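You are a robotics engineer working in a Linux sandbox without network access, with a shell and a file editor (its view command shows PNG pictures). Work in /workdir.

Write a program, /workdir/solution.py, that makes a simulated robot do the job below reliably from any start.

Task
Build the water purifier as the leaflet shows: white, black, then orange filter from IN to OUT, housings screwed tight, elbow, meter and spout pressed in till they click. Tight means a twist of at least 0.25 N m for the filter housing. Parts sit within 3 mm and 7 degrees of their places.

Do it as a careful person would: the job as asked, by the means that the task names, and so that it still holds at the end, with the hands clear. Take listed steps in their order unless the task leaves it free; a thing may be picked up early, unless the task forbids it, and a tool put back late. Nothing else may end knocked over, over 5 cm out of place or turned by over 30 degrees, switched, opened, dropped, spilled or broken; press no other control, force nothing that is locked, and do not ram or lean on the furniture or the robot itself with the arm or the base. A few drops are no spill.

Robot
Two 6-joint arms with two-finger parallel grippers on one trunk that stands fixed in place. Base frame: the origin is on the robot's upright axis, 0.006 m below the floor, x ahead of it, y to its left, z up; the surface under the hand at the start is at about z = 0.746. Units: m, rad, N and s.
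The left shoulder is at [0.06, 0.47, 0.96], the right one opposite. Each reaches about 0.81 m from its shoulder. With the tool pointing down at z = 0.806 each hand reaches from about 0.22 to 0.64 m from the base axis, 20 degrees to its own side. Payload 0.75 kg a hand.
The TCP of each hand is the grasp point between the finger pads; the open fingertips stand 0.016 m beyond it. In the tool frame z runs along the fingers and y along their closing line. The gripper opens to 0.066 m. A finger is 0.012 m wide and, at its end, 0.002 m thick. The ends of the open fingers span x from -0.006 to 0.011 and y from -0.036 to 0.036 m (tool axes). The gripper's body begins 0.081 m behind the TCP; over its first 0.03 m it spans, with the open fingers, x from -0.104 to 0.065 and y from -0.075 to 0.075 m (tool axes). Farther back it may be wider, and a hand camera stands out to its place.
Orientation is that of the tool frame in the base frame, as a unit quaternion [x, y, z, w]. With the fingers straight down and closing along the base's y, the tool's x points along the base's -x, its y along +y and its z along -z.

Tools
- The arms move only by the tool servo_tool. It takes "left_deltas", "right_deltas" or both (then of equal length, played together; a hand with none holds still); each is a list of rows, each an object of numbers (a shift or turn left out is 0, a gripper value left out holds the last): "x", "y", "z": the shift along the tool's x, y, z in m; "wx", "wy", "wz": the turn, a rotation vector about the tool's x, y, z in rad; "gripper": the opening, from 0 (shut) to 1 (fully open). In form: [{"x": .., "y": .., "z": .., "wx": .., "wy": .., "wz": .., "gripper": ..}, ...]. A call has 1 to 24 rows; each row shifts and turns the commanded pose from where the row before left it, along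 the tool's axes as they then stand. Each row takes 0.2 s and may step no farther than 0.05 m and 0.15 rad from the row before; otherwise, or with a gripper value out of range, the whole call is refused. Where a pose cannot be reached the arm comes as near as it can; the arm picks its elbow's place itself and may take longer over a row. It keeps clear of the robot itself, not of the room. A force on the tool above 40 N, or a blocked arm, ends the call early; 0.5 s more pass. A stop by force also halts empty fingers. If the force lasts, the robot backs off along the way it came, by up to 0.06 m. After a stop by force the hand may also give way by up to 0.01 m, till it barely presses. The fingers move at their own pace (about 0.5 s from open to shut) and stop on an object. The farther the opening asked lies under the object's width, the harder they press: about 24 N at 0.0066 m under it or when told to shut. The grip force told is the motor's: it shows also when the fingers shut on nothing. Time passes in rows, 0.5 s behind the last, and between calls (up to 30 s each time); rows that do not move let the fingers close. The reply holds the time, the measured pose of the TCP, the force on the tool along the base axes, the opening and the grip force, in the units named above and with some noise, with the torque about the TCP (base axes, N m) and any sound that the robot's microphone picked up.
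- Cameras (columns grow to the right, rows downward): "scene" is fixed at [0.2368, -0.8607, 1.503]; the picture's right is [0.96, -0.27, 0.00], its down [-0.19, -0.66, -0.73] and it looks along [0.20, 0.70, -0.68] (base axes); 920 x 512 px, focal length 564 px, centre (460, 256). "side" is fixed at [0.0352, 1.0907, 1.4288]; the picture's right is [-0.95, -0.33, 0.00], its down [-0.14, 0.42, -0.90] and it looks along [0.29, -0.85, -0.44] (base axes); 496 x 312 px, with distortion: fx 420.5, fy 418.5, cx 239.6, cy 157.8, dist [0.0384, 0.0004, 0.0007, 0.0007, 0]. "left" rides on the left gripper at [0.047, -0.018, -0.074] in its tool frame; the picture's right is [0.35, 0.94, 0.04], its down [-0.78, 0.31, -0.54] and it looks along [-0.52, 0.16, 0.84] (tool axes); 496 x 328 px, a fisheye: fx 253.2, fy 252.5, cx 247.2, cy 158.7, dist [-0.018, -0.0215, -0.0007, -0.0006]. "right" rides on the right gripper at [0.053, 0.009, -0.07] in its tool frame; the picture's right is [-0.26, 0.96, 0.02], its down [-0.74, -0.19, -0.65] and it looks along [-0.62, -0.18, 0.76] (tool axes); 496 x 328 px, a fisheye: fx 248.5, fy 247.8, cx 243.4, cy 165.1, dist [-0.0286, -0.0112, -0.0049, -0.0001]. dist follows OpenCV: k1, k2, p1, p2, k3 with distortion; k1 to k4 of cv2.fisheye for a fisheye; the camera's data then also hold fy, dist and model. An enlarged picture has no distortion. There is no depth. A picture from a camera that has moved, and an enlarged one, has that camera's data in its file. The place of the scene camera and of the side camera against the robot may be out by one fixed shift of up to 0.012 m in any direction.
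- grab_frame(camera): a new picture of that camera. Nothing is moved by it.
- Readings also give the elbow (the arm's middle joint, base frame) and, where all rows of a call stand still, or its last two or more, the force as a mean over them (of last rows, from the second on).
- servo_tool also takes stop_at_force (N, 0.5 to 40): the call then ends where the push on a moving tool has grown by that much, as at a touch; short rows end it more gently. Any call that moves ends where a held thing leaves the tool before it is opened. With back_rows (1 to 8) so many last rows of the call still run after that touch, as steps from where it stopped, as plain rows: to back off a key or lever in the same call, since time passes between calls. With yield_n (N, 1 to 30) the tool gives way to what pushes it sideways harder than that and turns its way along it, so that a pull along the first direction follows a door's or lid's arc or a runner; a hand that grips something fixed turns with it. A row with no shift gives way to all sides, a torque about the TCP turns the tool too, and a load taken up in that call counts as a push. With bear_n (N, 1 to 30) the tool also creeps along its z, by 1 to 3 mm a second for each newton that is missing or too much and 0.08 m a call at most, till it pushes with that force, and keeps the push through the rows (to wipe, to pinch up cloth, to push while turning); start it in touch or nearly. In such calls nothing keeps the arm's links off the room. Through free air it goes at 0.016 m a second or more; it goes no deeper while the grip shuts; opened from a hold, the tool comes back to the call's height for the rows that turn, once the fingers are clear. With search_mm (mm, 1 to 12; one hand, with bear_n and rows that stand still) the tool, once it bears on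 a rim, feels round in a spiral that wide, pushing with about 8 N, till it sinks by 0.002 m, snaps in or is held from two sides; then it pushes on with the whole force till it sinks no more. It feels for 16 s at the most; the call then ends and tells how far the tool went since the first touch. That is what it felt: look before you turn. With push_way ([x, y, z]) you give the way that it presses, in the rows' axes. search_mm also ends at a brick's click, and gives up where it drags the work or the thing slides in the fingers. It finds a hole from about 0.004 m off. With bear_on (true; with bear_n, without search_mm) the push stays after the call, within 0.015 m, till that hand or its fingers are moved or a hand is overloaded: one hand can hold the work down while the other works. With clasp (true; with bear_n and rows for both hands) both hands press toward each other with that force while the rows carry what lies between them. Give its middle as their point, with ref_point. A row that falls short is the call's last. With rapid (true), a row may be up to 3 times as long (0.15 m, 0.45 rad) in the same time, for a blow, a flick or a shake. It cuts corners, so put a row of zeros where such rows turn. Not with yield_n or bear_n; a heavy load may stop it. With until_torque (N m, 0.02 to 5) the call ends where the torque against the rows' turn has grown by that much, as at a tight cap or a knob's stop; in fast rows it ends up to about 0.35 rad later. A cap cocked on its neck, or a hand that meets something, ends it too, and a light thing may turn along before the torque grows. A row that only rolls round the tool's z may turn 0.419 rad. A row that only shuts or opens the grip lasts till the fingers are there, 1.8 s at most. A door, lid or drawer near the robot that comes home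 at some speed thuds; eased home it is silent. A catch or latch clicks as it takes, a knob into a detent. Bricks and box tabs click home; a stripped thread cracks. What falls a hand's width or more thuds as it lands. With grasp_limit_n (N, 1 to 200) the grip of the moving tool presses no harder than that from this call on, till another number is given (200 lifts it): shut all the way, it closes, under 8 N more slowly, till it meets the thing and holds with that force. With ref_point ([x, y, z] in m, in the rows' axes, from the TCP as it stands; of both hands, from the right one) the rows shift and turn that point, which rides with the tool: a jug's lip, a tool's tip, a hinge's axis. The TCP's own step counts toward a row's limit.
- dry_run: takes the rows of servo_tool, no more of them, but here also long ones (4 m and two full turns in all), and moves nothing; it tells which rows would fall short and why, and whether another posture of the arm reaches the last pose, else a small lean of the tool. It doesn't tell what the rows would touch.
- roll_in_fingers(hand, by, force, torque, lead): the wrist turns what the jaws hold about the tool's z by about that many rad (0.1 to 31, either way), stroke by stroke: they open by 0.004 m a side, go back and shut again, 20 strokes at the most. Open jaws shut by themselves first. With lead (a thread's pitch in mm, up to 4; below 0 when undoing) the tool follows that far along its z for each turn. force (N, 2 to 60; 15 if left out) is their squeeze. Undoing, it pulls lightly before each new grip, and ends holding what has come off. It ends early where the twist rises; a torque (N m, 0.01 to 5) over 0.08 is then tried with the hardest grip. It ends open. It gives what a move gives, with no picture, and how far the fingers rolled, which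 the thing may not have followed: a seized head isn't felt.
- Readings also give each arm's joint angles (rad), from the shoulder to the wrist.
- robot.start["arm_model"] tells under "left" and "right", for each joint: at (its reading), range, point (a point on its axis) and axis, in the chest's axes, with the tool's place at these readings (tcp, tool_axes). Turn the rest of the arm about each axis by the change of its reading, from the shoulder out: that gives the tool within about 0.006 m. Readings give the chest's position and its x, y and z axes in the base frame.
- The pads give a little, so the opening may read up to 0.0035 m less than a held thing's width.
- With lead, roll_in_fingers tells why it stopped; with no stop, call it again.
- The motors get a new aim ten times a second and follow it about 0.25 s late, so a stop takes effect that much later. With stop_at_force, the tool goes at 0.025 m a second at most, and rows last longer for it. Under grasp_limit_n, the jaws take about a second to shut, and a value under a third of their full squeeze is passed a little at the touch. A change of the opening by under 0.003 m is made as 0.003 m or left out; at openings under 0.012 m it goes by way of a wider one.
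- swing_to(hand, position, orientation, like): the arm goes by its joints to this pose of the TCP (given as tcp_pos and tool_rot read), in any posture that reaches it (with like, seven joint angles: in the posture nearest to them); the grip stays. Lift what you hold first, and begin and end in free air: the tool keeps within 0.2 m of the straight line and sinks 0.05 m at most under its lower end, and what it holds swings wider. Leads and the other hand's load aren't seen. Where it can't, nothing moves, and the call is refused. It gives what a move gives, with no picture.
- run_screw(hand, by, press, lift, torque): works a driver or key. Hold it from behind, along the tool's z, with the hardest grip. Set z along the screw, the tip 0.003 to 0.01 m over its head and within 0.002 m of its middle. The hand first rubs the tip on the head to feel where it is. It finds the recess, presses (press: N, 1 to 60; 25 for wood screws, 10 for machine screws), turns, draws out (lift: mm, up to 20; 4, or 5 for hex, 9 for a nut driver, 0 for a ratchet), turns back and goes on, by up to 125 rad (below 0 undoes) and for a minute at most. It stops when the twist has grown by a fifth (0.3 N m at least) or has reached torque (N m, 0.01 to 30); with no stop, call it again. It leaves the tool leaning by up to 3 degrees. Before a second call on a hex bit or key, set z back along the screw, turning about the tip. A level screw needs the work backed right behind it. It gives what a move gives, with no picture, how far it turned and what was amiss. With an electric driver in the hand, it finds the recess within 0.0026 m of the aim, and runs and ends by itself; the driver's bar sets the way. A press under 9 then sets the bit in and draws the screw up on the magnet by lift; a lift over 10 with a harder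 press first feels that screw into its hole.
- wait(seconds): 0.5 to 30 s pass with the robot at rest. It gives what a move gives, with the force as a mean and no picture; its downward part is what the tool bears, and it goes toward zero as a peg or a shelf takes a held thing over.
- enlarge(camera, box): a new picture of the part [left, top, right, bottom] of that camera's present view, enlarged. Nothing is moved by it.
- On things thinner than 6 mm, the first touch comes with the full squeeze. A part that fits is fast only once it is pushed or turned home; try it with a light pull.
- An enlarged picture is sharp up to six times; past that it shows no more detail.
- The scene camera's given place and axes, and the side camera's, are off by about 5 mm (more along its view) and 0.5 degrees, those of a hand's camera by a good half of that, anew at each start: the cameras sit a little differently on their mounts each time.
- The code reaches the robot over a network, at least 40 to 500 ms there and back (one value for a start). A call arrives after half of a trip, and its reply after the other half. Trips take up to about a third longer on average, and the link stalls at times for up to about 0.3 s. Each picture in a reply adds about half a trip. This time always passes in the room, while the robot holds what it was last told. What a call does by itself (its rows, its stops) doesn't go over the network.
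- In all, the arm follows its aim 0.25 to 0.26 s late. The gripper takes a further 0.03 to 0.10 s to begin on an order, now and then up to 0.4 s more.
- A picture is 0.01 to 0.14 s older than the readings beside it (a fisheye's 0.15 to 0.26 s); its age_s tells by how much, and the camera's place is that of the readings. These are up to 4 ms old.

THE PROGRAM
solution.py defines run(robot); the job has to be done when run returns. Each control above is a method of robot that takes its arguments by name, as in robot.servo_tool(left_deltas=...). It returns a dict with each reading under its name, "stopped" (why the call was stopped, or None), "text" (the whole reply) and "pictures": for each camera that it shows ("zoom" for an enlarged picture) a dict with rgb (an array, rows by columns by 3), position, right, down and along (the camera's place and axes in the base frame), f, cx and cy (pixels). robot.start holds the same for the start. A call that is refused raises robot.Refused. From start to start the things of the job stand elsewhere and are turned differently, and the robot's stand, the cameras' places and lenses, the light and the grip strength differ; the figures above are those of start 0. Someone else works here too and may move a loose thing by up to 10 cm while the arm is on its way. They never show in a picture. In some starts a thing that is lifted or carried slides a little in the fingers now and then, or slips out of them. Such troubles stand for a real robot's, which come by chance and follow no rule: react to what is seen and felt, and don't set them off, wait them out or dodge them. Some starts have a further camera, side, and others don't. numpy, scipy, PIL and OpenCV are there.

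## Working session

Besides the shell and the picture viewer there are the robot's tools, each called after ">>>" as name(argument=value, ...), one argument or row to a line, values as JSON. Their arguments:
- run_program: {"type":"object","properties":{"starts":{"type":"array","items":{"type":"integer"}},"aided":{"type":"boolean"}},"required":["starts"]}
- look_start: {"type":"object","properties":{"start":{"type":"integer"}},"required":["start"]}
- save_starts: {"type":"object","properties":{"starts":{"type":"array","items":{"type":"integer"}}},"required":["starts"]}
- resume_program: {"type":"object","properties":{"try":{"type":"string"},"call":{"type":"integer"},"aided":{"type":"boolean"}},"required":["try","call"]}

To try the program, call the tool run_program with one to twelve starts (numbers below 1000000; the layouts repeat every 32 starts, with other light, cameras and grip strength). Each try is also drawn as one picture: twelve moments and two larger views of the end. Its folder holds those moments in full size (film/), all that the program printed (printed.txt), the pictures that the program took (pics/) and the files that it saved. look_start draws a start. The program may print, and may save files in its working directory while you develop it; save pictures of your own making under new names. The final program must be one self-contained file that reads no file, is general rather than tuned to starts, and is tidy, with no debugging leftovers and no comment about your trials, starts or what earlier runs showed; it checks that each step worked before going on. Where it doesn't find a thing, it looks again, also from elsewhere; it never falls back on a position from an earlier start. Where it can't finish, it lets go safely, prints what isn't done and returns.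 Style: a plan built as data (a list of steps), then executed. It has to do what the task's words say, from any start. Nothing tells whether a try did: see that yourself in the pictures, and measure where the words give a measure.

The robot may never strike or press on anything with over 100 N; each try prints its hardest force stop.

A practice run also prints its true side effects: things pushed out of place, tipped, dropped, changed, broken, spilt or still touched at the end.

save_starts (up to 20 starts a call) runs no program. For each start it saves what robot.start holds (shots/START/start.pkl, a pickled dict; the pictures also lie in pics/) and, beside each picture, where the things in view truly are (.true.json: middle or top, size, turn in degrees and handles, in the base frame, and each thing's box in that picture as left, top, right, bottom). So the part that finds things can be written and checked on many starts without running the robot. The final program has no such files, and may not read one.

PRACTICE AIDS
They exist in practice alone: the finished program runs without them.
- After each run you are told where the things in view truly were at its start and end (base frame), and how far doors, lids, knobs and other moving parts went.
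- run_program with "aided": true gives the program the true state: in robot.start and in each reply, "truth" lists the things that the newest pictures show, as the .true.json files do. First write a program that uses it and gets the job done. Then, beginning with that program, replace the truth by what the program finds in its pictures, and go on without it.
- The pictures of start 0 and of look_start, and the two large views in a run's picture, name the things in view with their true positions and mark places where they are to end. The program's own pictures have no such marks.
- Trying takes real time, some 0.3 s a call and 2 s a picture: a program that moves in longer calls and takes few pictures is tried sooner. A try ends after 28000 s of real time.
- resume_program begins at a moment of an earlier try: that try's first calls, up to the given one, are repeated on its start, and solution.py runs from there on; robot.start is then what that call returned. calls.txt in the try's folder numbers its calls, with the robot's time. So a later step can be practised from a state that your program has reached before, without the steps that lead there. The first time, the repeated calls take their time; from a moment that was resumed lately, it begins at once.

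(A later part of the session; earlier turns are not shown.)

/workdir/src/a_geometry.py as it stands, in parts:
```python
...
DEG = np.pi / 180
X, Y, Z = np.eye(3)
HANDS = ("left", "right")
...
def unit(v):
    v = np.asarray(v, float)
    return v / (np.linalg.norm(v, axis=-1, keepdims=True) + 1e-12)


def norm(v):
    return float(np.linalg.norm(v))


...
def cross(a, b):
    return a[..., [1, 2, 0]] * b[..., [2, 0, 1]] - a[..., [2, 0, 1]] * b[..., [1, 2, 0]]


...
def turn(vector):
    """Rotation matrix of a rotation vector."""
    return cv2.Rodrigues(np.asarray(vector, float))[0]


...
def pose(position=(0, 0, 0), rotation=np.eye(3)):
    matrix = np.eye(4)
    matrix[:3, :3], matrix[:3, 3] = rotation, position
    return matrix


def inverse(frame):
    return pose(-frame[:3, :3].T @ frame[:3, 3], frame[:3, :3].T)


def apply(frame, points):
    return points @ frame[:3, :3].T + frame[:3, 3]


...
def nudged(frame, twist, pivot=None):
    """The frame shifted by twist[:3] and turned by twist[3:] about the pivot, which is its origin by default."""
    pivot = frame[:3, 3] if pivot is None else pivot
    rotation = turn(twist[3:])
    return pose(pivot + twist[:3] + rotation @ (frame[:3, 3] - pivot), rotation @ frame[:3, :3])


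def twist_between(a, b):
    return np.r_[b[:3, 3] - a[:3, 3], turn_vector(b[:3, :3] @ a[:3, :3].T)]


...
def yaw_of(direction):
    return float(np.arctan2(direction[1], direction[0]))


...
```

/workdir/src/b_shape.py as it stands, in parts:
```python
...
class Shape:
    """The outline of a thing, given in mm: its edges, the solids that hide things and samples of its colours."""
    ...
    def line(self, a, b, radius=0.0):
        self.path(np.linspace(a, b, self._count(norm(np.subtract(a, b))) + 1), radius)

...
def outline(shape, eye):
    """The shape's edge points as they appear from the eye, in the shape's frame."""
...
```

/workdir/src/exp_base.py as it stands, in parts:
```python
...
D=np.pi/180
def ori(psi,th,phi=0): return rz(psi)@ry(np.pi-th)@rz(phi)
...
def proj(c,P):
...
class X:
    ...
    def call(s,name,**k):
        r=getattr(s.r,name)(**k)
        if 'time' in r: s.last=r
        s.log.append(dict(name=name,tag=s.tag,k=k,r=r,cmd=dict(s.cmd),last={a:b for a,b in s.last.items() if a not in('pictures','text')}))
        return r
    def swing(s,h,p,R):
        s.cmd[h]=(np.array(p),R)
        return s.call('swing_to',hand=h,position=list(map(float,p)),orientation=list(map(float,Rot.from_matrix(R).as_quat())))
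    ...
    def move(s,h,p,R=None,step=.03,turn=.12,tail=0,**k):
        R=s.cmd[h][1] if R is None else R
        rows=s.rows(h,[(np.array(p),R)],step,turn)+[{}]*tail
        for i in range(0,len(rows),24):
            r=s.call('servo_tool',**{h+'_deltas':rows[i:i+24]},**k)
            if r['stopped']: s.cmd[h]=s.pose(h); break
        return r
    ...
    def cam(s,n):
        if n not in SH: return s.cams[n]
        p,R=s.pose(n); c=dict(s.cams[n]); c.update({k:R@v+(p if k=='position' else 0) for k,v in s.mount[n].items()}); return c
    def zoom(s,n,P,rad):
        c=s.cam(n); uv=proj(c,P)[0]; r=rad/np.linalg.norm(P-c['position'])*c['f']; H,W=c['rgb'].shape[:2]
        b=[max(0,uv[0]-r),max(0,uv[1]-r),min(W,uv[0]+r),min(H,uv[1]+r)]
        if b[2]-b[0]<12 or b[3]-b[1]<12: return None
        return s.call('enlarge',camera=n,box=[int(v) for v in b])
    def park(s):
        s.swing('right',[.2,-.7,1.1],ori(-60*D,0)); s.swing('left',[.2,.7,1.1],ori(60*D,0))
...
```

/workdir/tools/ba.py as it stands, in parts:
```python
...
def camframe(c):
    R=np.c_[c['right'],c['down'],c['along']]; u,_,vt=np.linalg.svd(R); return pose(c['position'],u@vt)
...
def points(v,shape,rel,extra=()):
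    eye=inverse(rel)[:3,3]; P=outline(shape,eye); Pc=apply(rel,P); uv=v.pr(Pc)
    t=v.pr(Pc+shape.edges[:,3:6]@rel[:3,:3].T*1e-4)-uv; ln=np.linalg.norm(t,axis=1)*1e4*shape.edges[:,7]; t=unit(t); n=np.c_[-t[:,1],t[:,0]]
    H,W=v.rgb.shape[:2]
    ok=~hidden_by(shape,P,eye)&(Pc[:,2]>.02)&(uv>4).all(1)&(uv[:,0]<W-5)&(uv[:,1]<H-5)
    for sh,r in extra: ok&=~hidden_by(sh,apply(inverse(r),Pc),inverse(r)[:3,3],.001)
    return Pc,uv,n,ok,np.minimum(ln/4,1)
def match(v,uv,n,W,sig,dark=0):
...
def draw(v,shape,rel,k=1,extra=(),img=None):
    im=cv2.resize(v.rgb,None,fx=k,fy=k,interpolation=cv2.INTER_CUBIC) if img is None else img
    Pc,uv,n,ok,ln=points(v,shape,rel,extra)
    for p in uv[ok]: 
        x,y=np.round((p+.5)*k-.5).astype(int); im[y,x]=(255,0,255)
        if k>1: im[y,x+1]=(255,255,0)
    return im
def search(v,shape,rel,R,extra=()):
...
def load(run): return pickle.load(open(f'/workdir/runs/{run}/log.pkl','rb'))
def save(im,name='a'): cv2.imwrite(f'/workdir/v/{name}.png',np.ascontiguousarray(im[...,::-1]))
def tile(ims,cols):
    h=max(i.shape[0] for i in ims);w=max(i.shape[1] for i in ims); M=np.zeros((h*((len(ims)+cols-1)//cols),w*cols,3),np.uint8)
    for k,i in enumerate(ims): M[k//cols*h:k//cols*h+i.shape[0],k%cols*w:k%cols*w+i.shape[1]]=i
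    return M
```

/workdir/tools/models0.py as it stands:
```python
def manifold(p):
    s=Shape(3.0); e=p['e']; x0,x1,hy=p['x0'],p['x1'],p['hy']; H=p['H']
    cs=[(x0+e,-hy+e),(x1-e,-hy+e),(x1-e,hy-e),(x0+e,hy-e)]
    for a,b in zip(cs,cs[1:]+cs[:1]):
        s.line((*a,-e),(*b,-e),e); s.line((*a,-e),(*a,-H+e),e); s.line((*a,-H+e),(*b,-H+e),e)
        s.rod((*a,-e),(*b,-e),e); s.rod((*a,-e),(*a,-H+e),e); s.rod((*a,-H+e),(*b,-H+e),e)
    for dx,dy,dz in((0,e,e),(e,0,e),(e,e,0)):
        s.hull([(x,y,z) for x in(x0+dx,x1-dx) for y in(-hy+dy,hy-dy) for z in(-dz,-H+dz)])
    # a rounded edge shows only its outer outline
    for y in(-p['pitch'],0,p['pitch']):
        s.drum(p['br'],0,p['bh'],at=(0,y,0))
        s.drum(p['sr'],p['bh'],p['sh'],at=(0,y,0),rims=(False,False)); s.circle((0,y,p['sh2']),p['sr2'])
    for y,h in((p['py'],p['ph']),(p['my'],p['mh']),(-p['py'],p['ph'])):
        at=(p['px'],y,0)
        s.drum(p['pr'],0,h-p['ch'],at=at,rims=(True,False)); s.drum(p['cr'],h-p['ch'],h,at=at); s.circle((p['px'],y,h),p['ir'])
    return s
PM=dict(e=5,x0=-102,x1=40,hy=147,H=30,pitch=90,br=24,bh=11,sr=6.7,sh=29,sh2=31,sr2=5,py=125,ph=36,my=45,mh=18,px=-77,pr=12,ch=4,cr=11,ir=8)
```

```bash
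cd /workdir; export OMP_NUM_THREADS=1; cat > tools/armfit.py <<'EOF'
exec(open('/workdir/tools/ba.py').read())
from scipy.optimize import least_squares
SH={'left':np.array([.06,.47,.96]),'right':np.array([.06,-.47,.96])}
SG={'left':np.array([-1,1,1,-1,1,-1]),'right':np.ones(6)}
def chain(h,q):
    R=turn(Z*q[0]); p=SH[h]; ax=[Z,R@Y]; pt=[p,p]
    R=R@turn(Y*q[1]); p=p+R@[.06,0,.3]; ax.append(R@Y); pt.append(p)
    R=R@turn(Y*q[2]); p=p+R@[0,0,.3]; ax.append(R@Z); pt.append(p)
    R=R@turn(Z*q[3]); ax.append(R@Y); pt.append(p)
    R=R@turn(Y*q[4]); ax.append(R@Z); pt.append(p)
    R=R@turn(Z*q[5]); return pose(p+R@[0,0,.1997],R),np.array(ax),np.array(pt)
def joints(r,h): return np.array(r[h+'_joint angles'])[[0,1,3,4,5,6]]*SG[h]
def tool(r,h): return pose(r[h+'_tcp_pos'],Rotation.from_quat(r[h+'_tool_rot']).as_matrix())
EOF
cat > /tmp/t.py <<'EOF'
exec(open('/workdir/tools/armfit.py').read())
P,MP,obs=pickle.load(open('/tmp/man.pkl','rb'))
for st in(0,7,9):
    L=load(f'004_start{st}'); M=MP[st]; M=pose(M[:3,3],turn(Z*yaw_of(M[:3,0])))
    for h in HANDS:
        d=np.array([twist_between(tool(e['last'],h),chain(h,joints(e['last'],h))[0]) for e in L[1:]]); print(st,h,'fk-read',d.mean(0)*1e3,d.std(0)*1e3)
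        ms=np.array([twist_between(inverse(tool(L[0]['r'],h))@camframe(L[0]['r']['pictures'][h]),inverse(tool(L[o['i']]['last'],h))@camframe(L[o['i']]['r']['pictures']['zoom'])) for o in obs if o['st']==st and o['cam']==h]); print('  mount',ms.std(0)*1e3)
        if st==9: continue
        for o in obs:
            if o['st']==st and o['cam']==h and o['q']>.62:
                e=L[o['i']]; C=camframe(e['r']['pictures']['zoom']); Ct=M@inverse(o['rel']); T=tool(e['last'],h); Tt=Ct@inverse(C)@T
                q=joints(e['last'],h); _,ax,pt=chain(h,q); J=np.c_[cross(ax,T[:3,3]-pt),ax].T; tw=twist_between(T,Tt)
                print('  %.2f'%o['q'],q,tw[:3]*1e3,T[:3,:3].T@tw[3:]/DEG)
EOF
python3 /tmp/t.py
```

```text
0 left fk-read [ 0.18  0.21  0.11 -0.62  0.64 -0.19] [0.2  0.32 0.32 1.11 0.68 0.84]
  mount [0.15 0.14 0.14 1.   0.63 0.75]
  0.81 [-0.8   0.62  1.02 -0.07  1.32  0.64] [ -3.86 -18.35   4.02] [ 0.46  1.22 -2.2 ]
  0.77 [-0.78  0.14  1.75 -0.15  0.89  0.28] [ -3.63 -18.46   4.23] [ 0.05  1.43 -2.03]
  0.65 [-0.93  0.43  1.62  0.01  0.44 -0.16] [ -2.99 -19.05   4.01] [-0.44  1.3  -1.98]
  0.70 [-0.86  0.48  1.39 -0.03  1.07  0.11] [ -3.78 -17.22   4.32] [-0.3   1.32 -2.06]
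  0.79 [-1.06  0.56  1.19  0.01  0.88  0.05] [ -2.09 -17.76   3.29] [-0.23  0.94 -1.93]
  0.62 [-0.68  0.52  1.25 -0.27  0.94  0.39] [ -4.42 -19.93   1.65] [-0.03  1.13 -2.03]
  0.71 [-1.11  0.83  0.74  0.06  1.33  0.08] [ -2.25 -17.06   4.36] [-0.35  1.05 -2.16]
0 right fk-read [ 0.23 -0.01  0.13 -0.54  0.63  0.74] [0.3  0.33 0.38 0.98 0.92 0.91]
  mount [0.19 0.15 0.13 0.89 0.98 0.77]
  0.83 [ 0.25  0.1   1.91  0.13  1.04 -1.  ] [ -3.67 -13.75   4.63] [-0.6  -0.27  4.72]
  0.79 [ 0.79  0.07  1.79 -0.11  1.02  0.73] [ -1.47 -21.36   5.24] [-0.65  1.13  4.86]
  0.79 [ 0.69  0.23  1.65  0.13  0.92 -0.04] [ -1.83 -16.91   6.04] [-0.83  0.24  4.84]
  0.87 [0.65 0.23 1.58 0.01 1.05 0.14] [ -1.69 -18.51   5.19] [-0.84  0.46  4.78]
  0.68 [ 0.44 -0.05  1.94  0.03  1.22 -0.33] [ -2.76 -16.61   4.86] [-1.03  0.36  4.65]
  0.74 [ 0.55  0.04  1.79  0.02  1.31 -0.63] [ -4.63 -15.09   3.72] [-0.8  -0.37  4.53]
  0.77 [ 0.69  0.46  1.31 -0.06  1.29  0.49] [ -2.35 -20.87   4.41] [-0.92  0.74  4.55]
  0.71 [ 0.49 -0.15  2.21  0.25  0.73 -0.62] [ -2.21 -15.16   6.62] [-0.65  0.02  5.05]
  0.65 [ 0.52  0.34  1.59  0.01  1.15 -0.4 ] [ -3.49 -16.06   3.51] [-0.76 -0.2   4.57]
  0.82 [ 0.32  0.06  1.97  0.23  0.89 -1.01] [ -3.26 -13.77   5.47] [-0.53 -0.32  4.83]
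  0.63 [ 0.52  0.56  1.18  0.01  1.41 -0.36] [ -4.08 -16.3    3.31] [-0.75 -0.26  4.41]
  0.83 [ 0.76  0.39  1.52  0.    0.83 -0.  ] [ -1.94 -17.07   6.74] [-0.65  0.09  4.94]
  0.83 [ 0.76  0.39  1.52  0.    0.83 -0.  ] [ -1.9  -17.05   6.73] [-0.65  0.08  4.94]
  0.82 [ 0.76  0.39  1.52  0.    0.83 -0.  ] [ -1.95 -16.96   6.82] [-0.63  0.1   4.95]
  0.82 [ 0.76  0.39  1.52 -0.    0.83  0.  ] [ -2.09 -17.15   6.73] [-0.65  0.07  4.92]
7 left fk-read [-0.    0.19 -0.02  0.75  1.04 -0.79] [0.21 0.23 0.33 0.84 0.56 0.93]
  mount [0.12 0.13 0.19 0.85 0.73 0.69]
  0.71 [-0.75  0.36  1.4  -0.08  1.16  0.24] [ 9.96 -7.69 12.64] [0.61 0.78 0.62]
  0.84 [-1.08  0.78  0.81 -0.01  1.41  0.1 ] [10.92 -6.96 12.75] [0.27 0.71 0.89]
  0.70 [-0.73  0.51  1.2   0.04  1.09  0.2 ] [ 9.21 -7.25 12.18] [0.29 0.7  0.65]
  0.70 [-0.87  0.84  0.75 -0.    1.49 -0.19] [10.58 -7.21 12.99] [0.33 0.74 0.86]
  0.70 [-0.85  0.37  1.55  0.08  0.94 -0.49] [ 9.78 -7.77 12.46] [-0.23  0.9   0.58]
  0.86 [-1.06  0.59  1.16  0.1   1.21 -0.18] [10.9  -6.92 12.5 ] [0.15 0.89 0.84]
  0.81 [-0.8   0.53  1.22 -0.07  1.22  0.65] [10.17 -7.46 12.83] [0.71 0.45 0.68]
  0.80 [-0.78  0.05  1.86 -0.15  0.86  0.28] [ 9.72 -8.46 13.03] [0.38 0.84 0.58]
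  0.70 [-0.86  0.41  1.53 -0.03  1.01  0.12] [ 9.76 -7.16 13.18] [0.37 0.87 0.65]
  0.87 [-1.07  0.48  1.33  0.02  0.83  0.03] [11.41 -7.04 11.42] [0.   0.89 0.67]
  0.79 [-0.68  0.43  1.42 -0.29  0.87  0.43] [ 8.86 -8.24 11.73] [0.22 0.43 0.64]
  0.68 [-0.92  0.09  1.86  0.11  0.9  -0.26] [10.17 -7.71 13.24] [0.08 1.22 0.57]
  0.71 [-1.01  0.54  1.27  0.04  1.22 -0.58] [10.64 -7.32 12.8 ] [-0.09  0.98  0.78]
  0.69 [-0.79  0.37  1.58  0.01  0.8  -0.01] [ 9.13 -7.39 11.82] [-0.07  0.57  0.63]
  0.67 [-0.79  0.37  1.58 -0.    0.8  -0.  ] [ 9.3  -7.34 11.63] [-0.09  0.54  0.64]
  0.75 [-0.79  0.37  1.58  0.01  0.8  -0.  ] [ 9.33 -7.38 11.68] [-0.09  0.56  0.65]
  0.84 [-0.79  0.37  1.58  0.    0.8  -0.  ] [ 9.48 -7.49 11.74] [-0.07  0.62  0.63]
7 right fk-read [ 0.26  0.02 -0.02 -0.14 -0.09  1.3 ] [0.24 0.4  0.33 1.23 1.19 1.15]
  mount [0.17 0.14 0.15 0.91 0.68 0.76]
  0.82 [ 0.3   0.08  1.96  0.14  1.02 -1.  ] [ 13.14 -10.1   13.29] [-1.62  1.84 -0.96]
  0.73 [ 0.86  0.08  1.8  -0.12  1.02  0.75] [ 15.13 -15.24  12.9 ] [ 2.06  1.13 -0.86]
  0.85 [ 0.74  0.23  1.65  0.12  0.91 -0.03] [ 12.68 -12.6   11.08] [ 0.51  2.06 -1.05]
  0.71 [ 0.87 -0.12  2.15 -0.32  0.8   1.04] [ 17.27 -15.72  13.76] [ 2.23  0.67 -0.98]
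  0.76 [0.71 0.2  1.6  0.   1.04 0.16] [ 13.34 -13.55  11.42] [ 1.04  1.86 -0.9 ]
  0.82 [ 0.61  0.03  1.81  0.02  1.29 -0.6 ] [ 14.19 -12.52  15.56] [-0.68  2.46 -0.66]
  0.81 [ 0.76  0.51  1.12 -0.08  1.33  0.27] [ 11.8  -15.    12.49] [ 1.48  1.24 -0.59]
  0.63 [ 0.74  0.48  1.31 -0.06  1.28  0.5 ] [ 13.53 -14.76  13.04] [ 1.81  1.33 -0.68]
  0.75 [ 0.58 -0.17  2.23  0.23  0.71 -0.57] [ 13.38 -10.64  13.07] [-1.03  2.34 -1.11]
  0.86 [ 0.65  0.57  1.19 -0.04  1.3   0.56] [ 12.74 -14.55  12.89] [ 1.9   1.29 -0.69]
  0.77 [ 0.76  0.32  1.64 -0.07  0.79  0.14] [ 12.93 -13.17  11.22] [ 0.89  1.66 -0.84]
  0.80 [ 0.79  0.35  1.6  -0.    0.79  0.  ] [ 12.77 -12.21  11.33] [ 0.69  2.03 -1.06]
  0.75 [ 0.79  0.35  1.59 -0.01  0.79  0.01] [ 12.62 -12.46  11.32] [ 0.69  1.94 -1.08]
  0.75 [ 0.79  0.35  1.59 -0.    0.79  0.  ] [ 12.51 -12.32  11.31] [ 0.69  1.95 -1.08]
  0.87 [ 0.79  0.35  1.59 -0.01  0.79  0.01] [ 12.66 -12.37  11.3 ] [ 0.68  1.98 -1.07]
9 left fk-read [ 0.2   0.28  0.17  0.2  -0.47 -0.53] [0.12 0.27 0.22 0.62 0.75 0.62]
  mount [0.1  0.17 0.18 0.85 0.82 0.58]
9 right fk-read [ 0.15 -0.09 -0.06 -0.05  0.34  0.26] [0.27 0.36 0.33 1.62 1.44 1.17]
  mount [0.17 0.12 0.16 0.72 0.83 0.74]
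```

```bash
cd /workdir; export OMP_NUM_THREADS=1; cat > /tmp/t.py <<'EOF'
exec(open('/workdir/tools/armfit.py').read())
P,MP,obs=pickle.load(open('/tmp/man.pkl','rb'))
def grav(h,q):
    T,ax,pt=chain(h,q); ms=[((pt[1]+pt[2])/2,.8),((pt[2]+pt[4])/2,.75),(pt[4]+T[:3,2]*.08,.75)]; out=np.zeros(6)
    for j,first in zip(range(1,5),(0,1,2,2)):
        out[j]=sum(m*9.81*(cross(c-pt[j],-Z)@ax[j]) for c,m in ms[first:])
    return out
for st in(0,7,9):
    L=load(f'004_start{st}'); M0=MP[st]; M0=pose(M0[:3,3],turn(Z*yaw_of(M0[:3,0]))); D=[]
    for o in obs:
        if o['st']==st and o['cam'] in HANDS and o['q']>.66:
            h=o['cam'];e=L[o['i']]; D.append((h,joints(e['last'],h),camframe(e['r']['pictures']['zoom']),o['rel']))
    def res(x,flex,raw=False):
        M=nudged(M0,np.r_[x[:3],0,0,x[3]]); r=[]
        for h,q,C,rel in D:
            p=x[4:20] if h=='left' else x[20:36]; dq=p[:6].copy()
            if flex: dq[1:5]+=p[12:16]*grav(h,q)[1:5]
            Cp=chain(h,q+dq)[0]@inverse(chain(h,q)[0])@C@pose(p[6:9],turn(p[9:12]))
            r.append(twist_between(Cp@rel,M))
        r=np.array(r)
        if raw: return r
        return np.r_[(r/([.0005]*3+[.003]*3)).ravel(),x[:4]/.02,np.tile([1/.03]*5+[1/.07]+[1/.002]*3+[1/.004]*3+[1/.005,1/.005,1/.02,1/.02],2)*x[4:]]
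    for flex in(0,1):
        x=least_squares(res,np.zeros(36),args=(flex,),loss='soft_l1').x; r=res(x,flex,True)
        print(st,len(D),'flex',flex,'rms mm',np.sqrt((r[:,:3]**2).mean(0))*1e3,'deg',np.sqrt((r[:,3:]**2).mean(0))/DEG,'world',x[:3]*1e3,x[3]/DEG)
        for p in(x[4:20],x[20:36]): print('    off',p[:6]/DEG,'mount',p[6:9]*1e3,p[9:12]/DEG,'flex',p[12:]*1e3)
EOF
python3 /tmp/t.py
```

```text
0 18 flex 0 rms mm [0.24 0.19 0.3 ] deg [0.09 0.17 0.04] world [ 4.89 22.05 -8.5 ] 0.269267181295248
    off [ 0.07 -0.26  0.5   0.57  0.99 -2.47] mount [ 0.52 -0.25  4.36] [-0.03 -0.07 -0.06] flex [ 0. -0. -0.  0.]
    off [ 0.16 -0.5   0.48  0.86 -0.04  4.2 ] mount [-0.47  1.11  8.53] [0.32 0.01 0.03] flex [0. 0. 0. 0.]
0 18 flex 1 rms mm [0.23 0.18 0.32] deg [0.08 0.13 0.03] world [ 6.14 23.3  -7.43] 0.3128720936326812
    off [ 0.25  0.44  0.43  0.52  1.1  -2.32] mount [0.68 0.69 1.23] [-0.08 -0.09 -0.07] flex [ -0.71  -1.46  -9.5  -13.57]
    off [0.15 0.19 0.49 0.95 0.23 4.11] mount [-0.4   1.87  7.54] [ 0.22 -0.03 -0.  ] flex [-0.77 -3.24  2.   -3.47]
7 31 flex 0 rms mm [0.19 0.17 0.22] deg [0.09 0.21 0.05] world [-14.69   8.51 -13.33] -0.36815375203721523
    off [ 0.03 -0.22  0.31 -0.48  0.64  1.27] mount [-0.6  -0.79  0.02] [0.04 0.09 0.09] flex [0. 0. 0. 0.]
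    off [ 0.24  0.1  -0.41 -0.91  2.46  0.14] mount [-0.34  0.8   1.98] [-0.12 -0.1  -0.06] flex [0. 0. 0. 0.]
7 31 flex 1 rms mm [0.19 0.18 0.23] deg [0.09 0.18 0.05] world [-13.75   9.99 -12.96] -0.2603494722333778
    off [ 0.17 -0.31  0.06 -0.49  0.66  1.3 ] mount [-0.51 -0.6  -0.31] [0.03 0.09 0.09] flex [ 0.02  1.91 -1.85 -5.56]
    off [ 0.28  0.85 -0.81 -0.91  2.6   0.08] mount [-0.47  1.47  0.93] [-0.16 -0.06 -0.04] flex [-0.84 -0.62 -5.23 -3.69]
9 28 flex 0 rms mm [0.35 0.36 0.75] deg [0.15 0.16 0.09] world [-1.67  6.61  2.99] 0.639699125775123
    off [ 1.99 -0.61  0.22 -4.42  0.02  1.19] mount [-1.19  3.6   2.92] [ 0.1  -0.23 -0.1 ] flex [ 0. -0.  0.  0.]
    off [ 0.66 -0.3  -0.12 -0.44 -2.13  0.25] mount [-0.5   0.74 -4.53] [0.19 0.12 0.08] flex [0. 0. 0. 0.]
9 28 flex 1 rms mm [0.34 0.35 0.75] deg [0.15 0.16 0.1 ] world [-2.05  5.88  3.36] 0.5979461714510081
    off [ 1.92 -0.47  0.19 -4.42  0.11  1.16] mount [-1.23  3.68  2.69] [ 0.07 -0.24 -0.1 ] flex [-0.28 -0.38  5.67  0.4 ]
    off [ 0.66 -0.79  0.74 -0.44 -2.1   0.27] mount [-0.51  0.43 -4.47] [0.14 0.1  0.07] flex [ 0.77 -3.61  7.4   1.12]
```

```bash
cd /workdir
cat src/exp_base.py > solution.py; cat >> solution.py <<'EOF'
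def run(robot):
    x=X(robot)
    try: go(x,robot)
    finally: x.save()
def go(x,robot):
    T=robot.start['truth']; zt=[t for t in T if t['name']=='white filter'][0]['foot_top_z'][0]
    st0=zt>.745
    M=np.array([.541,-.135,.776] if st0 else [.49,-.054,.773]); 
    things=[(t['name'],np.array(t['centre']),max(t['size'])/2) for t in T]
    for n,d in(('in',(-.078,.125,.025)),('met',(-.078,.045,.01)),('out',(-.078,-.125,.025)),('boss',(0,.09,.015)),('boss',(0,0,.015)),('boss',(0,-.09,.015))): things.append((n,M+d,.025))
    things.append(('spout',np.array([.41,.13,.81] if st0 else [.335,.2,.81]),.075))
    x.park()
    poses={'right':[((.36,-.3,.18),10,0),((.42,-.2,.16),45,25),((.3,-.12,.15),45,30),((.45,-.45,.18),0,10),((.3,-.45,.16),30,45),((.5,-.12,.13),50,20)],
           'left':[((.36,.3,.2),-10,0),((.45,.17,.2),-40,10),((.27,.3,.2),-60,40),((.5,.3,.17),-30,15),((.3,.05,.2),-20,35),((.2,.15,.2),0,45)]}
    for h in('right','left'):
        sg=1 if h=='left' else -1
        x.swing(h,[.35,sg*.3,1.03],ori(-sg*40*D,0))
        for p,psi,th in poses[h]:
            x.tag='move'; x.move(h,np.array(p)+[0,0,zt],ori(psi*D,th*D),tail=2)
            x.tag='cal'; x.call('enlarge',camera=h,box=[60,10,436,318])
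            c=x.cam(h); P,R=x.pose(h)
            for n,q,r in things:
                d=q-c['position']; l=np.linalg.norm(d); u,v=proj(c,q)[0]; dt=R.T@d/l
                if l>.3 or not(70<u<426 and 15<v<260): continue
                if v>110 and abs(u-248)>55: continue
                x.tag=n; x.zoom(h,q,r+.022)
        if h=='right' and st0:
            x.move(h,[.52,-.25,zt+.22],ori(10*D,20*D),tail=2); x.tag='leaf'
            for b in([200,90,330,200],[290,90,420,200],[150,60,420,300]): x.call('enlarge',camera=h,box=b)
        x.tag='move'; x.move(h,[.3,sg*.3,1.05],ori(-sg*40*D,0))
    x.tag='move'; x.move('left',[.33,.09,1.03],ori(-70*D,40*D),tail=2)
    for psi,th,phi in((60,20,0),(60,20,45),(60,20,90),(60,20,-90),(60,20,160)):
        x.tag='move'; x.move('right',[.36,-.1,1.02],ori(psi*D,th*D,phi*D),tail=2)
        x.tag='grip'; P,R=x.pose('right'); x.zoom('left',P-R[:,2]*.04,.09); x.zoom('scene',P-R[:,2]*.06,.11)
EOF
```

```text
(no output)
```

>>> run_program(
  starts=[0,7],
  aided=true,
)

```text
start 0: the program ran to its end; ended at 82 s after 79 calls; force stops 0; side effects: none; picture: runs/005_start0/film.png
truly, at the start (base frame, m): sealing ring middle [0.335, -0.027, 0.763], turned 99.0 degrees; white filter middle [0.454, -0.326, 0.794], turned 52.0 degrees; filter plug middle [0.516, -0.413, 0.755], turned -53.0 degrees; sealing ring middle [0.346, -0.117, 0.763], turned 97.0 degrees; black filter middle [0.593, -0.472, 0.794], turned -7.0 degrees; filter plug middle [0.675, 0.083, 0.755], turned 20.0 degrees; sealing ring middle [0.356, -0.206, 0.763], turned -64.0 degrees; orange filter middle [0.416, -0.414, 0.794], turned 152.0 degrees; filter plug middle [0.47, -0.499, 0.755], turned 16.0 degrees; inlet strainer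 middle [0.565, -0.561, 0.755], turned -157.0 degrees; flow restrictor middle [0.316, -0.321, 0.755], turned 160.0 degrees; filter housing middle [0.669, 0.235, 0.776], turned 96.0 degrees; filter housing middle [0.4, 0.363, 0.776], turned -162.0 degrees; filter housing middle [0.514, 0.181, 0.776], turned -75.0 degrees; inlet elbow middle [0.361, 0.259, 0.755], turned 60.0 degrees; pressure meter middle [0.583, 0.075, 0.767], turned -111.0 degrees
truly, at the end (base frame, m): sealing ring middle [0.335, -0.027, 0.763], turned 99.0 degrees; white filter middle [0.454, -0.326, 0.794], turned 52.0 degrees; filter plug middle [0.516, -0.413, 0.755], turned -53.0 degrees; sealing ring middle [0.346, -0.117, 0.763], turned 97.0 degrees; black filter middle [0.593, -0.472, 0.794], turned -7.0 degrees; filter plug middle [0.675, 0.083, 0.755], turned 20.0 degrees; sealing ring middle [0.356, -0.206, 0.763], turned -64.0 degrees; orange filter middle [0.416, -0.414, 0.794], turned 152.0 degrees; filter plug middle [0.47, -0.499, 0.755], turned 16.0 degrees; inlet strainer middle [0.565, -0.561, 0.755], turned -157.0 degrees; flow restrictor middle [0.316, -0.321, 0.755], turned 160.0 degrees; filter housing middle [0.669, 0.235, 0.776], turned 96.0 degrees; filter housing middle [0.4, 0.363, 0.776], turned -162.0 degrees; filter housing middle [0.514, 0.181, 0.776], turned -75.0 degrees; inlet elbow middle [0.361, 0.259, 0.755], turned 60.0 degrees; pressure meter middle [0.583, 0.075, 0.767], turned -111.0 degrees

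start 7: the program ran to its end; ended at 75 s after 76 calls; force stops 0; side effects: none; picture: runs/005_start7/film.png
truly, at the start (base frame, m): sealing ring middle [0.329, -0.007, 0.76], turned -72.0 degrees; white filter middle [0.516, -0.571, 0.791], turned 61.0 degrees; filter plug middle [0.536, -0.264, 0.752], turned -168.0 degrees; sealing ring middle [0.327, -0.096, 0.76], turned -92.0 degrees; black filter middle [0.44, -0.246, 0.791], turned -58.0 degrees; filter plug middle [0.313, -0.328, 0.752], turned 52.0 degrees; sealing ring middle [0.326, -0.187, 0.76], turned 89.0 degrees; orange filter middle [0.601, -0.117, 0.791], turned -127.0 degrees; filter plug middle [0.462, -0.321, 0.752], turned -112.0 degrees; inlet strainer middle [0.287, -0.266, 0.752], turned 10.0 degrees; flow restrictor middle [0.372, 0.428, 0.752], turned 30.0 degrees; filter housing middle [0.534, 0.157, 0.773], turned -5.0 degrees; filter housing middle [0.553, 0.25, 0.773], turned -20.0 degrees; filter housing middle [0.438, 0.32, 0.773], turned 59.0 degrees; inlet elbow middle [0.351, 0.109, 0.753], turned -3.0 degrees; pressure meter middle [0.304, 0.371, 0.764], turned 23.0 degrees
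truly, at the end (base frame, m): sealing ring middle [0.329, -0.007, 0.76], turned -72.0 degrees; white filter middle [0.516, -0.571, 0.791], turned 61.0 degrees; filter plug middle [0.536, -0.264, 0.752], turned -168.0 degrees; sealing ring middle [0.327, -0.096, 0.76], turned -92.0 degrees; black filter middle [0.44, -0.246, 0.791], turned -58.0 degrees; filter plug middle [0.313, -0.328, 0.752], turned 52.0 degrees; sealing ring middle [0.326, -0.187, 0.76], turned 89.0 degrees; orange filter middle [0.601, -0.117, 0.791], turned -127.0 degrees; filter plug middle [0.462, -0.321, 0.752], turned -112.0 degrees; inlet strainer middle [0.287, -0.266, 0.752], turned 10.0 degrees; flow restrictor middle [0.372, 0.428, 0.752], turned 30.0 degrees; filter housing middle [0.534, 0.157, 0.773], turned -5.0 degrees; filter housing middle [0.553, 0.25, 0.773], turned -20.0 degrees; filter housing middle [0.438, 0.32, 0.773], turned 59.0 degrees; inlet elbow middle [0.351, 0.109, 0.753], turned -3.0 degrees; pressure meter middle [0.304, 0.371, 0.764], turned 23.0 degrees
```

```bash
cd /workdir; cat > /tmp/t.py <<'EOF'
exec(open('/workdir/tools/ba.py').read())
import collections
L=load('005_start0'); L7=load('005_start7')
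print(collections.Counter(e['tag'] for e in L+L7 if e['name']=='enlarge'))
def g(L,t): return [e['r']['pictures']['zoom']['rgb'] for e in L if e['tag']==t and e['name']=='enlarge']
G=g(L,'grip'); lf=g(L,'leaf'); sp=g(L,'spout')+g(L7,'spout')
save(tile([lf[0],lf[1],sp[0],sp[-1],G[0],G[2],G[4],G[8]],4))
EOF
python3 /tmp/t.py
```

```text
Counter({'cal': 24, 'grip': 20, 'sealing ring': 10, 'filter plug': 8, 'boss': 6, 'spout': 6, 'filter housing': 6, 'met': 5, 'out': 3, 'black filter': 3, 'in': 3, 'leaf': 3, 'inlet elbow': 3, 'white filter': 2, 'orange filter': 1, 'pressure meter': 1})
```

View /workdir/v/a.png

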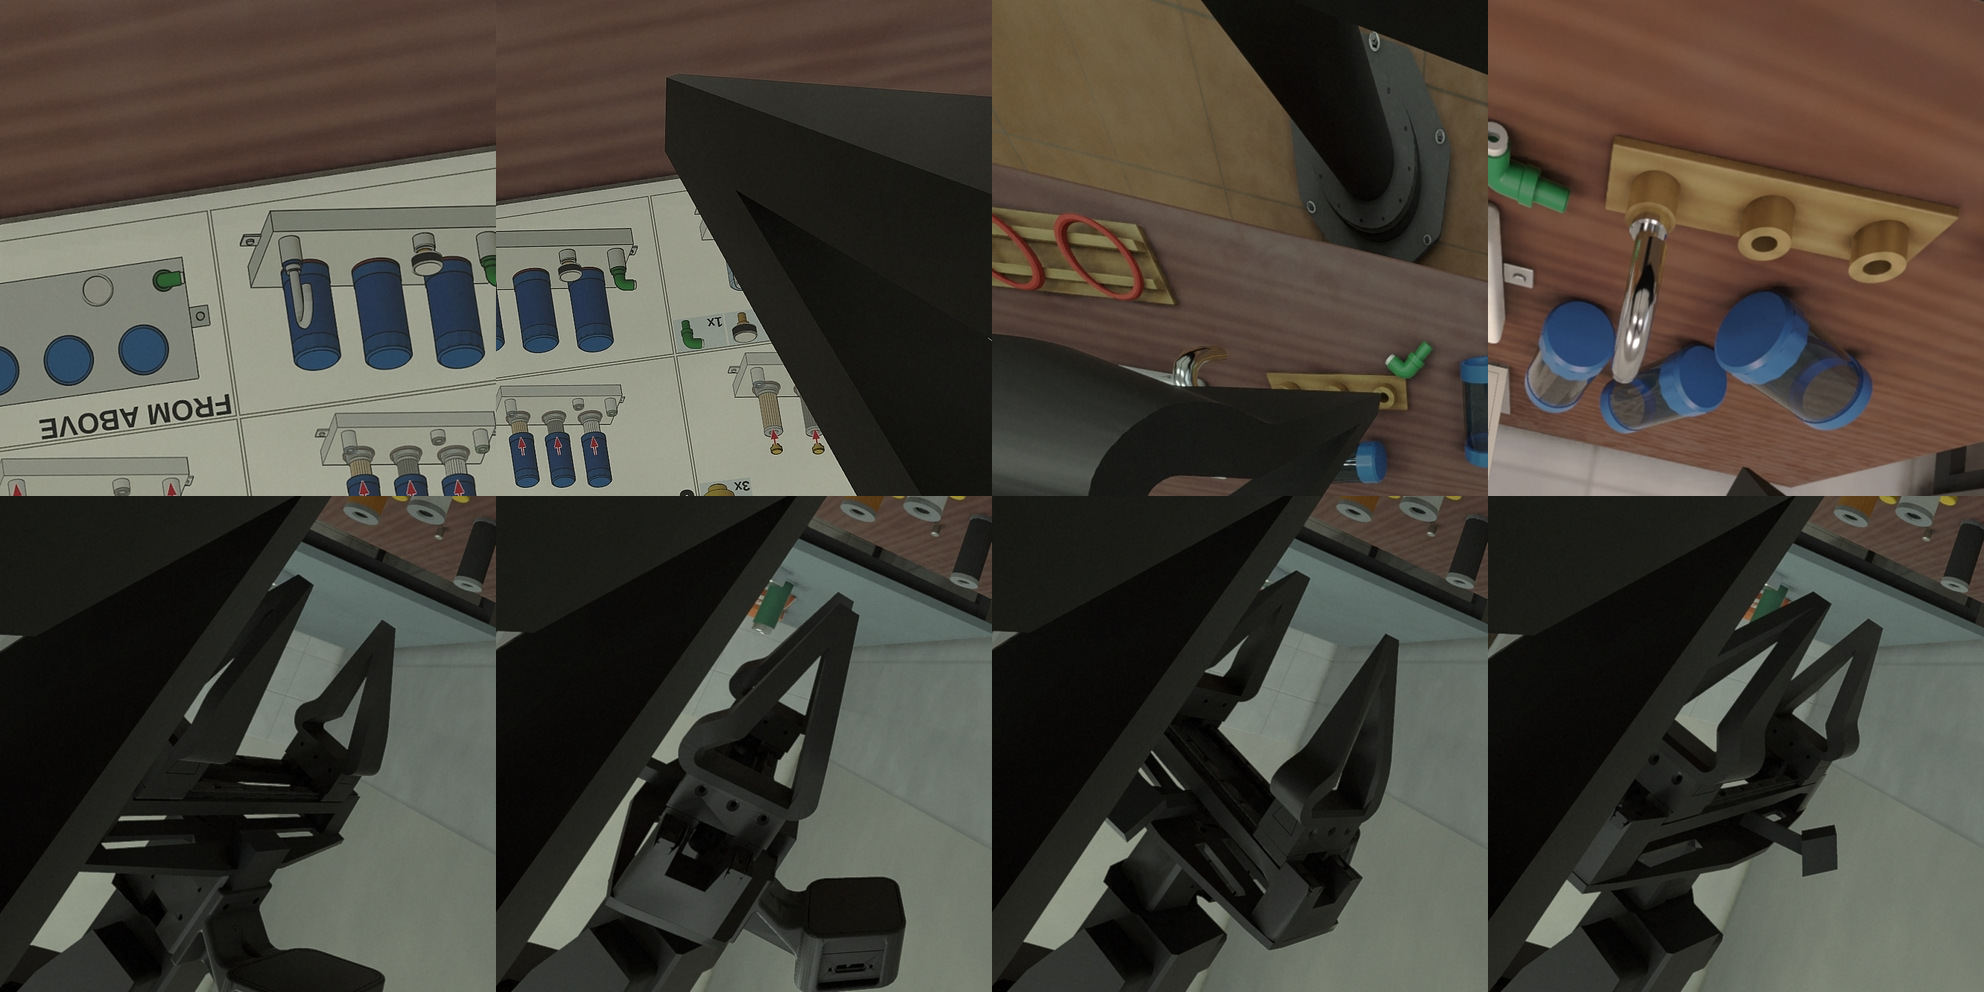

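```bash
cd /workdir
cat > /tmp/t.py <<'EOF'
exec(open('/workdir/tools/armfit.py').read())
L=load('004_start7'); F=[e for e in L if e['tag']=='fing' and e['name']=='enlarge']
ims=[]
for e in F[:4]:
    im=e['r']['pictures']['zoom']['rgb']; print(e['last']['right_opening'],{k:v for k,v in e['r']['pictures']['zoom'].items() if k in('f','cx','cy')})
    ims.append(((im/255.)**.5*255).astype(np.uint8))
save(cv2.resize(tile(ims[:3],3),None,fx=1.3,fy=1.3,interpolation=cv2.INTER_CUBIC))
EOF
python3 /tmp/t.py
```

```text
0.066 {'f': 315.1, 'cx': 239.2, 'cy': 221.9}
0.04 {'f': 315.1, 'cx': 239.2, 'cy': 221.9}
0.0201 {'f': 315.1, 'cx': 239.2, 'cy': 221.9}
0.0 {'f': 315.1, 'cx': 239.2, 'cy': 221.9}
```

View /workdir/v/a.png

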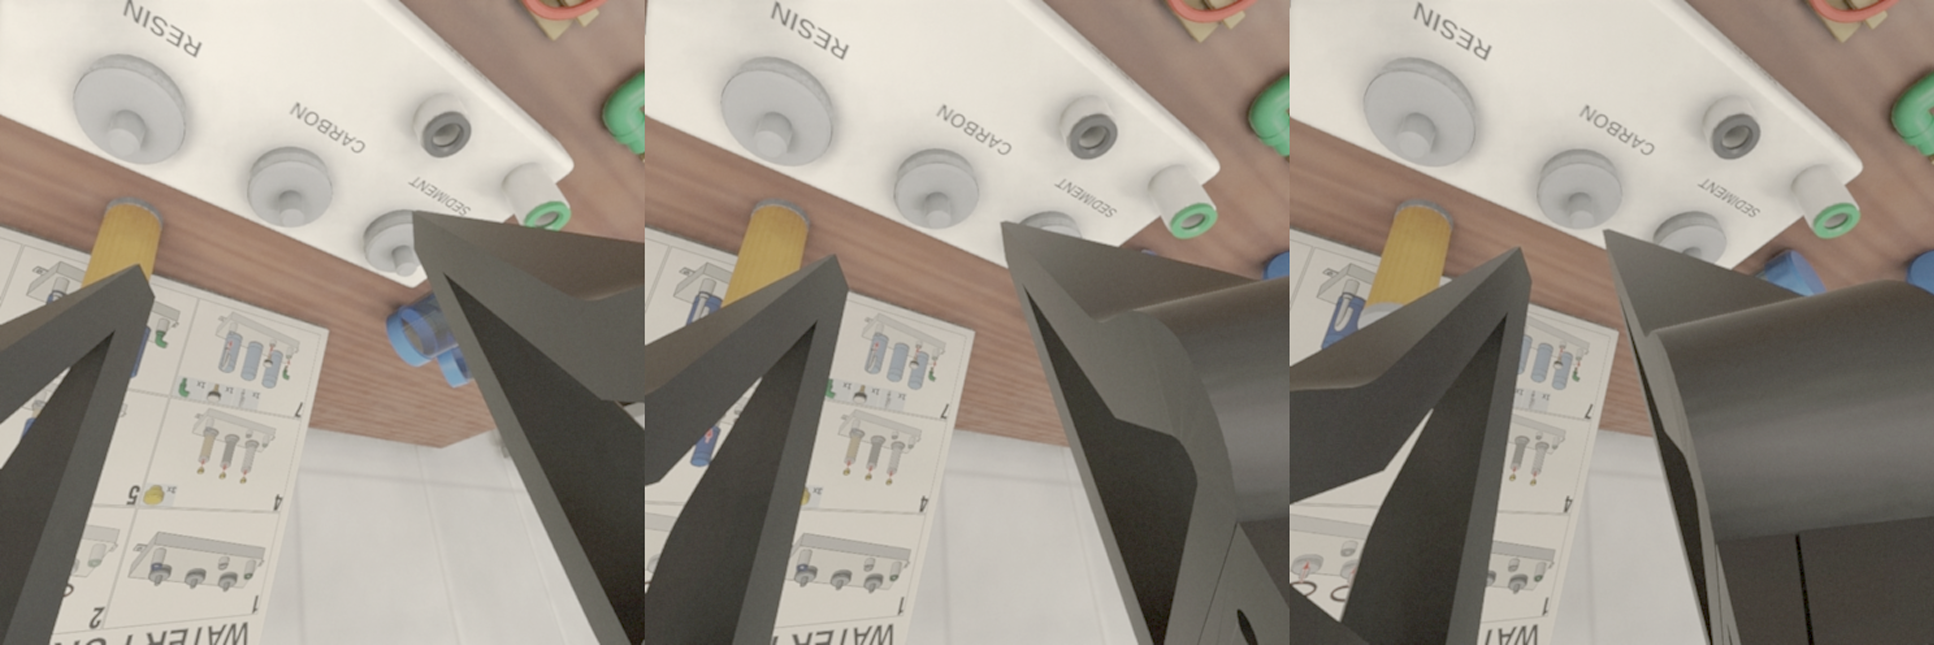

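```bash
cd /workdir; export OMP_NUM_THREADS=1; cat >> tools/models0.py <<'EOF'
def fingers(p,w):
    s=Shape(1.5)
    for g in(1,-1):
        f=lambda x,y,z:np.array([x,g*(w/2+y),z])
        A,B,E=f(p['xa'],p['ya'],p['za']),f(p['xb'],p['ya'],p['za']),f(p['xa'],p['ya']+p['t'],p['za'])
        C=f(p['xc'],p['yc'],-30); F=f(p['xf'],p['yf'],-15)
        s.line(A,B); s.line(B,C); s.line(E,F)
    return s
EOF
cat > /tmp/t.py <<'EOF'
exec(open('/workdir/tools/armfit.py').read()); exec(open('/workdir/tools/models0.py').read())
L=load('004_start7'); F=[e for e in L if e['tag']=='fing' and e['name']=='enlarge']
def tri(obs):
    A=[];b=[]
    for k,g,(u,v) in obs:
        e=F[k]; c=e['r']['pictures']['zoom']; C=inverse(tool(e['last'],'right'))@camframe(c); u=u/1.3-496*k; v=v/1.3
        d=unit(C[:3,:3]@[(u-c['cx'])/c['f'],(v-c['cy'])/c['f'],1]); P=np.eye(3)-np.outer(d,d); S=np.diag([1,g,1])
        A.append(P@S); b.append(P@(C[:3,3]-Y*g*e['last']['right_opening']/2))
    return np.linalg.lstsq(np.vstack(A),np.hstack(b),rcond=None)[0]*1e3
print('A',tri([(0,-1,(139,264)),(0,1,(413,211)),(1,-1,(836,254)),(1,1,(1002,222)),(2,-1,(1521,247)),(2,1,(1605,230))]))
print('B',tri([(0,-1,(154,297)),(0,1,(415,248)),(1,-1,(849,289)),(1,1,(1007,258)),(2,-1,(1532,282))]))
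print('hole',tri([(0,-1,(114,329)),(0,1,(442,272)),(1,-1,(817,319)),(1,1,(1021,284)),(2,-1,(1507,312))]))
print('knee',tri([(0,1,(578,300)),(1,1,(1102,323)),(2,1,(1647,333)),(2,-1,(1370,385))]))
print('holeknee',tri([(0,1,(592,399)),(1,1,(1114,418)),(2,-1,(1384,469))]))
obs=[]
for st in(0,7,9):
    L=load(f'004_start{st}')
    for h in HANDS:
        E=[e for e in L if e['tag']=='fing' and e['name']=='enlarge' and e['k']['camera']==h][:3]
        obs.append([(V(e['r']['pictures']['zoom']),e['last'][h+'_opening']*1e3,inverse(camframe(e['r']['pictures']['zoom']))@tool(e['last'],h)) for e in E])
pickle.dump([[(dict(rgb=v.rgb,f=v.f,cx=v.c[0]+.5,cy=v.c[1]+.5,position=v.T[:3,3],right=v.T[:3,0],down=v.T[:3,1],along=v.T[:3,2]),w,r) for v,w,r in o] for o in obs],open('/tmp/fing.pkl','wb'))
EOF
python3 /tmp/t.py
```

```text
A [ 8.53  1.08 20.12]
B [-1.5   1.12 19.89]
hole [2.85 2.43 0.42]
knee [ 19.74   6.9  -36.6 ]
holeknee [ 10.23   7.16 -41.5 ]
```

```bash
cd /workdir; export OMP_NUM_THREADS=1; cat > /tmp/t.py <<'EOF'
exec(open('/workdir/tools/armfit.py').read()); exec(open('/workdir/tools/models0.py').read())
G=[[(V(c),w,r) for c,w,r in o] for o in pickle.load(open('/tmp/fing.pkl','rb'))]
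p=dict(xa=8,xb=-2,ya=1.1,za=16,t=1.5,xc=-12,yc=5.5,xf=15,yf=21)
free=['xa','xb','ya','t','xc','yc','xf','yf']; D=[np.eye(4) for g in G]
for k,g in enumerate(G):
    v,w,r=g[0]; r2,s=search(v,fingers(p,w),r,30); c=np.array([0,0,.016]); D[k]=pose(apply(inverse(r)@r2,c)-c)
for W,sig in [(20,12)]*4+[(12,6)]*4+[(6,3)]*3+[(3,1.2)]*4:
    m=len(free); n=m+6*len(G); A=np.diag([1/4**2]*m+([.003**-2]*3+[.005**-2]*3)*len(G)); B=np.zeros(n); rs=[]
    for k,g in enumerate(G):
        sl=slice(m+6*k,m+6*k+6); B[sl]-=A[sl,sl]@twist_between(np.eye(4),D[k])
        for v,w,r in g:
            rel=r@D[k]; sh=fingers(p,w); Pc,uv,nn,ok,ln=points(v,sh,rel); eye=inverse(rel)[:3,3]
            J=np.zeros((len(uv),n)); J[:,:m]=np.array([((v.pr(apply(rel,outline(fingers({**p,f:p[f]+1e-6},w),eye)))-uv)*nn).sum(1)/1e-6 for f in free]).T
            J[:,sl]=jac(v,Pc,nn,rel[:3,3])@np.kron(np.eye(2),r[:3,:3]); d,wt=match(v,uv,nn,W,sig); ww=wt*ok/(1+(d/(sig*.5))**2)/sig**2*4
            A+=J.T@(J*ww[:,None]); B+=J.T@(ww*d); rs.append((np.abs(d[ok])<.7).mean())
    x=np.linalg.solve(A,B); p.update({f:p[f]+e for f,e in zip(free,x)}); D=[nudged(d,x[m+6*k:m+6*k+6]) for k,d in enumerate(D)]
print({k:round(v,2) for k,v in p.items()},np.array(rs))
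for d in D: t=twist_between(np.eye(4),d); print(t[:3]*1e3,t[3:]/DEG)
save(tile([draw(v,fingers(p,w),r@D[k],2)[200:800,100:900] for k,j in((2,1),(3,2)) for v,w,r in [G[k][j]]],2))
EOF
python3 /tmp/t.py
```

```text
{'xa': np.float64(10.8), 'xb': np.float64(0.77), 'ya': np.float64(-0.06), 'za': 16, 't': np.float64(1.39), 'xc': np.float64(-16.02), 'yc': np.float64(4.67), 'xf': np.float64(16.94), 'yf': np.float64(15.29)} [0.87 0.92 0.89 0.94 0.98 0.99 0.97 0.92 0.97 0.74 0.97 0.79 0.71 0.97 0.45 0.29 0.63 0.33]
[-0.7  -2.17 -3.56] [ 0.19  0.06 -0.02]
[ 3.82  1.37 -4.22] [-0.2  -0.21 -0.23]
[-3.17  0.34 -0.05] [ 0.07 -0.1   0.18]
[-0.41  0.66 -0.1 ] [-0.25  0.2  -0.11]
[ 2.26 -0.04 -1.72] [0.33 0.04 0.84]
[-1.85  0.44  0.47] [-0.53  0.01 -0.03]
```

```bash
cd /workdir; export OMP_NUM_THREADS=1; sed -i 's/for k,j in((2,1),(3,2))/for k,j in((4,2),(5,0))/' /tmp/t.py; python3 /tmp/t.py >/dev/null
```

```text
(no output)
```

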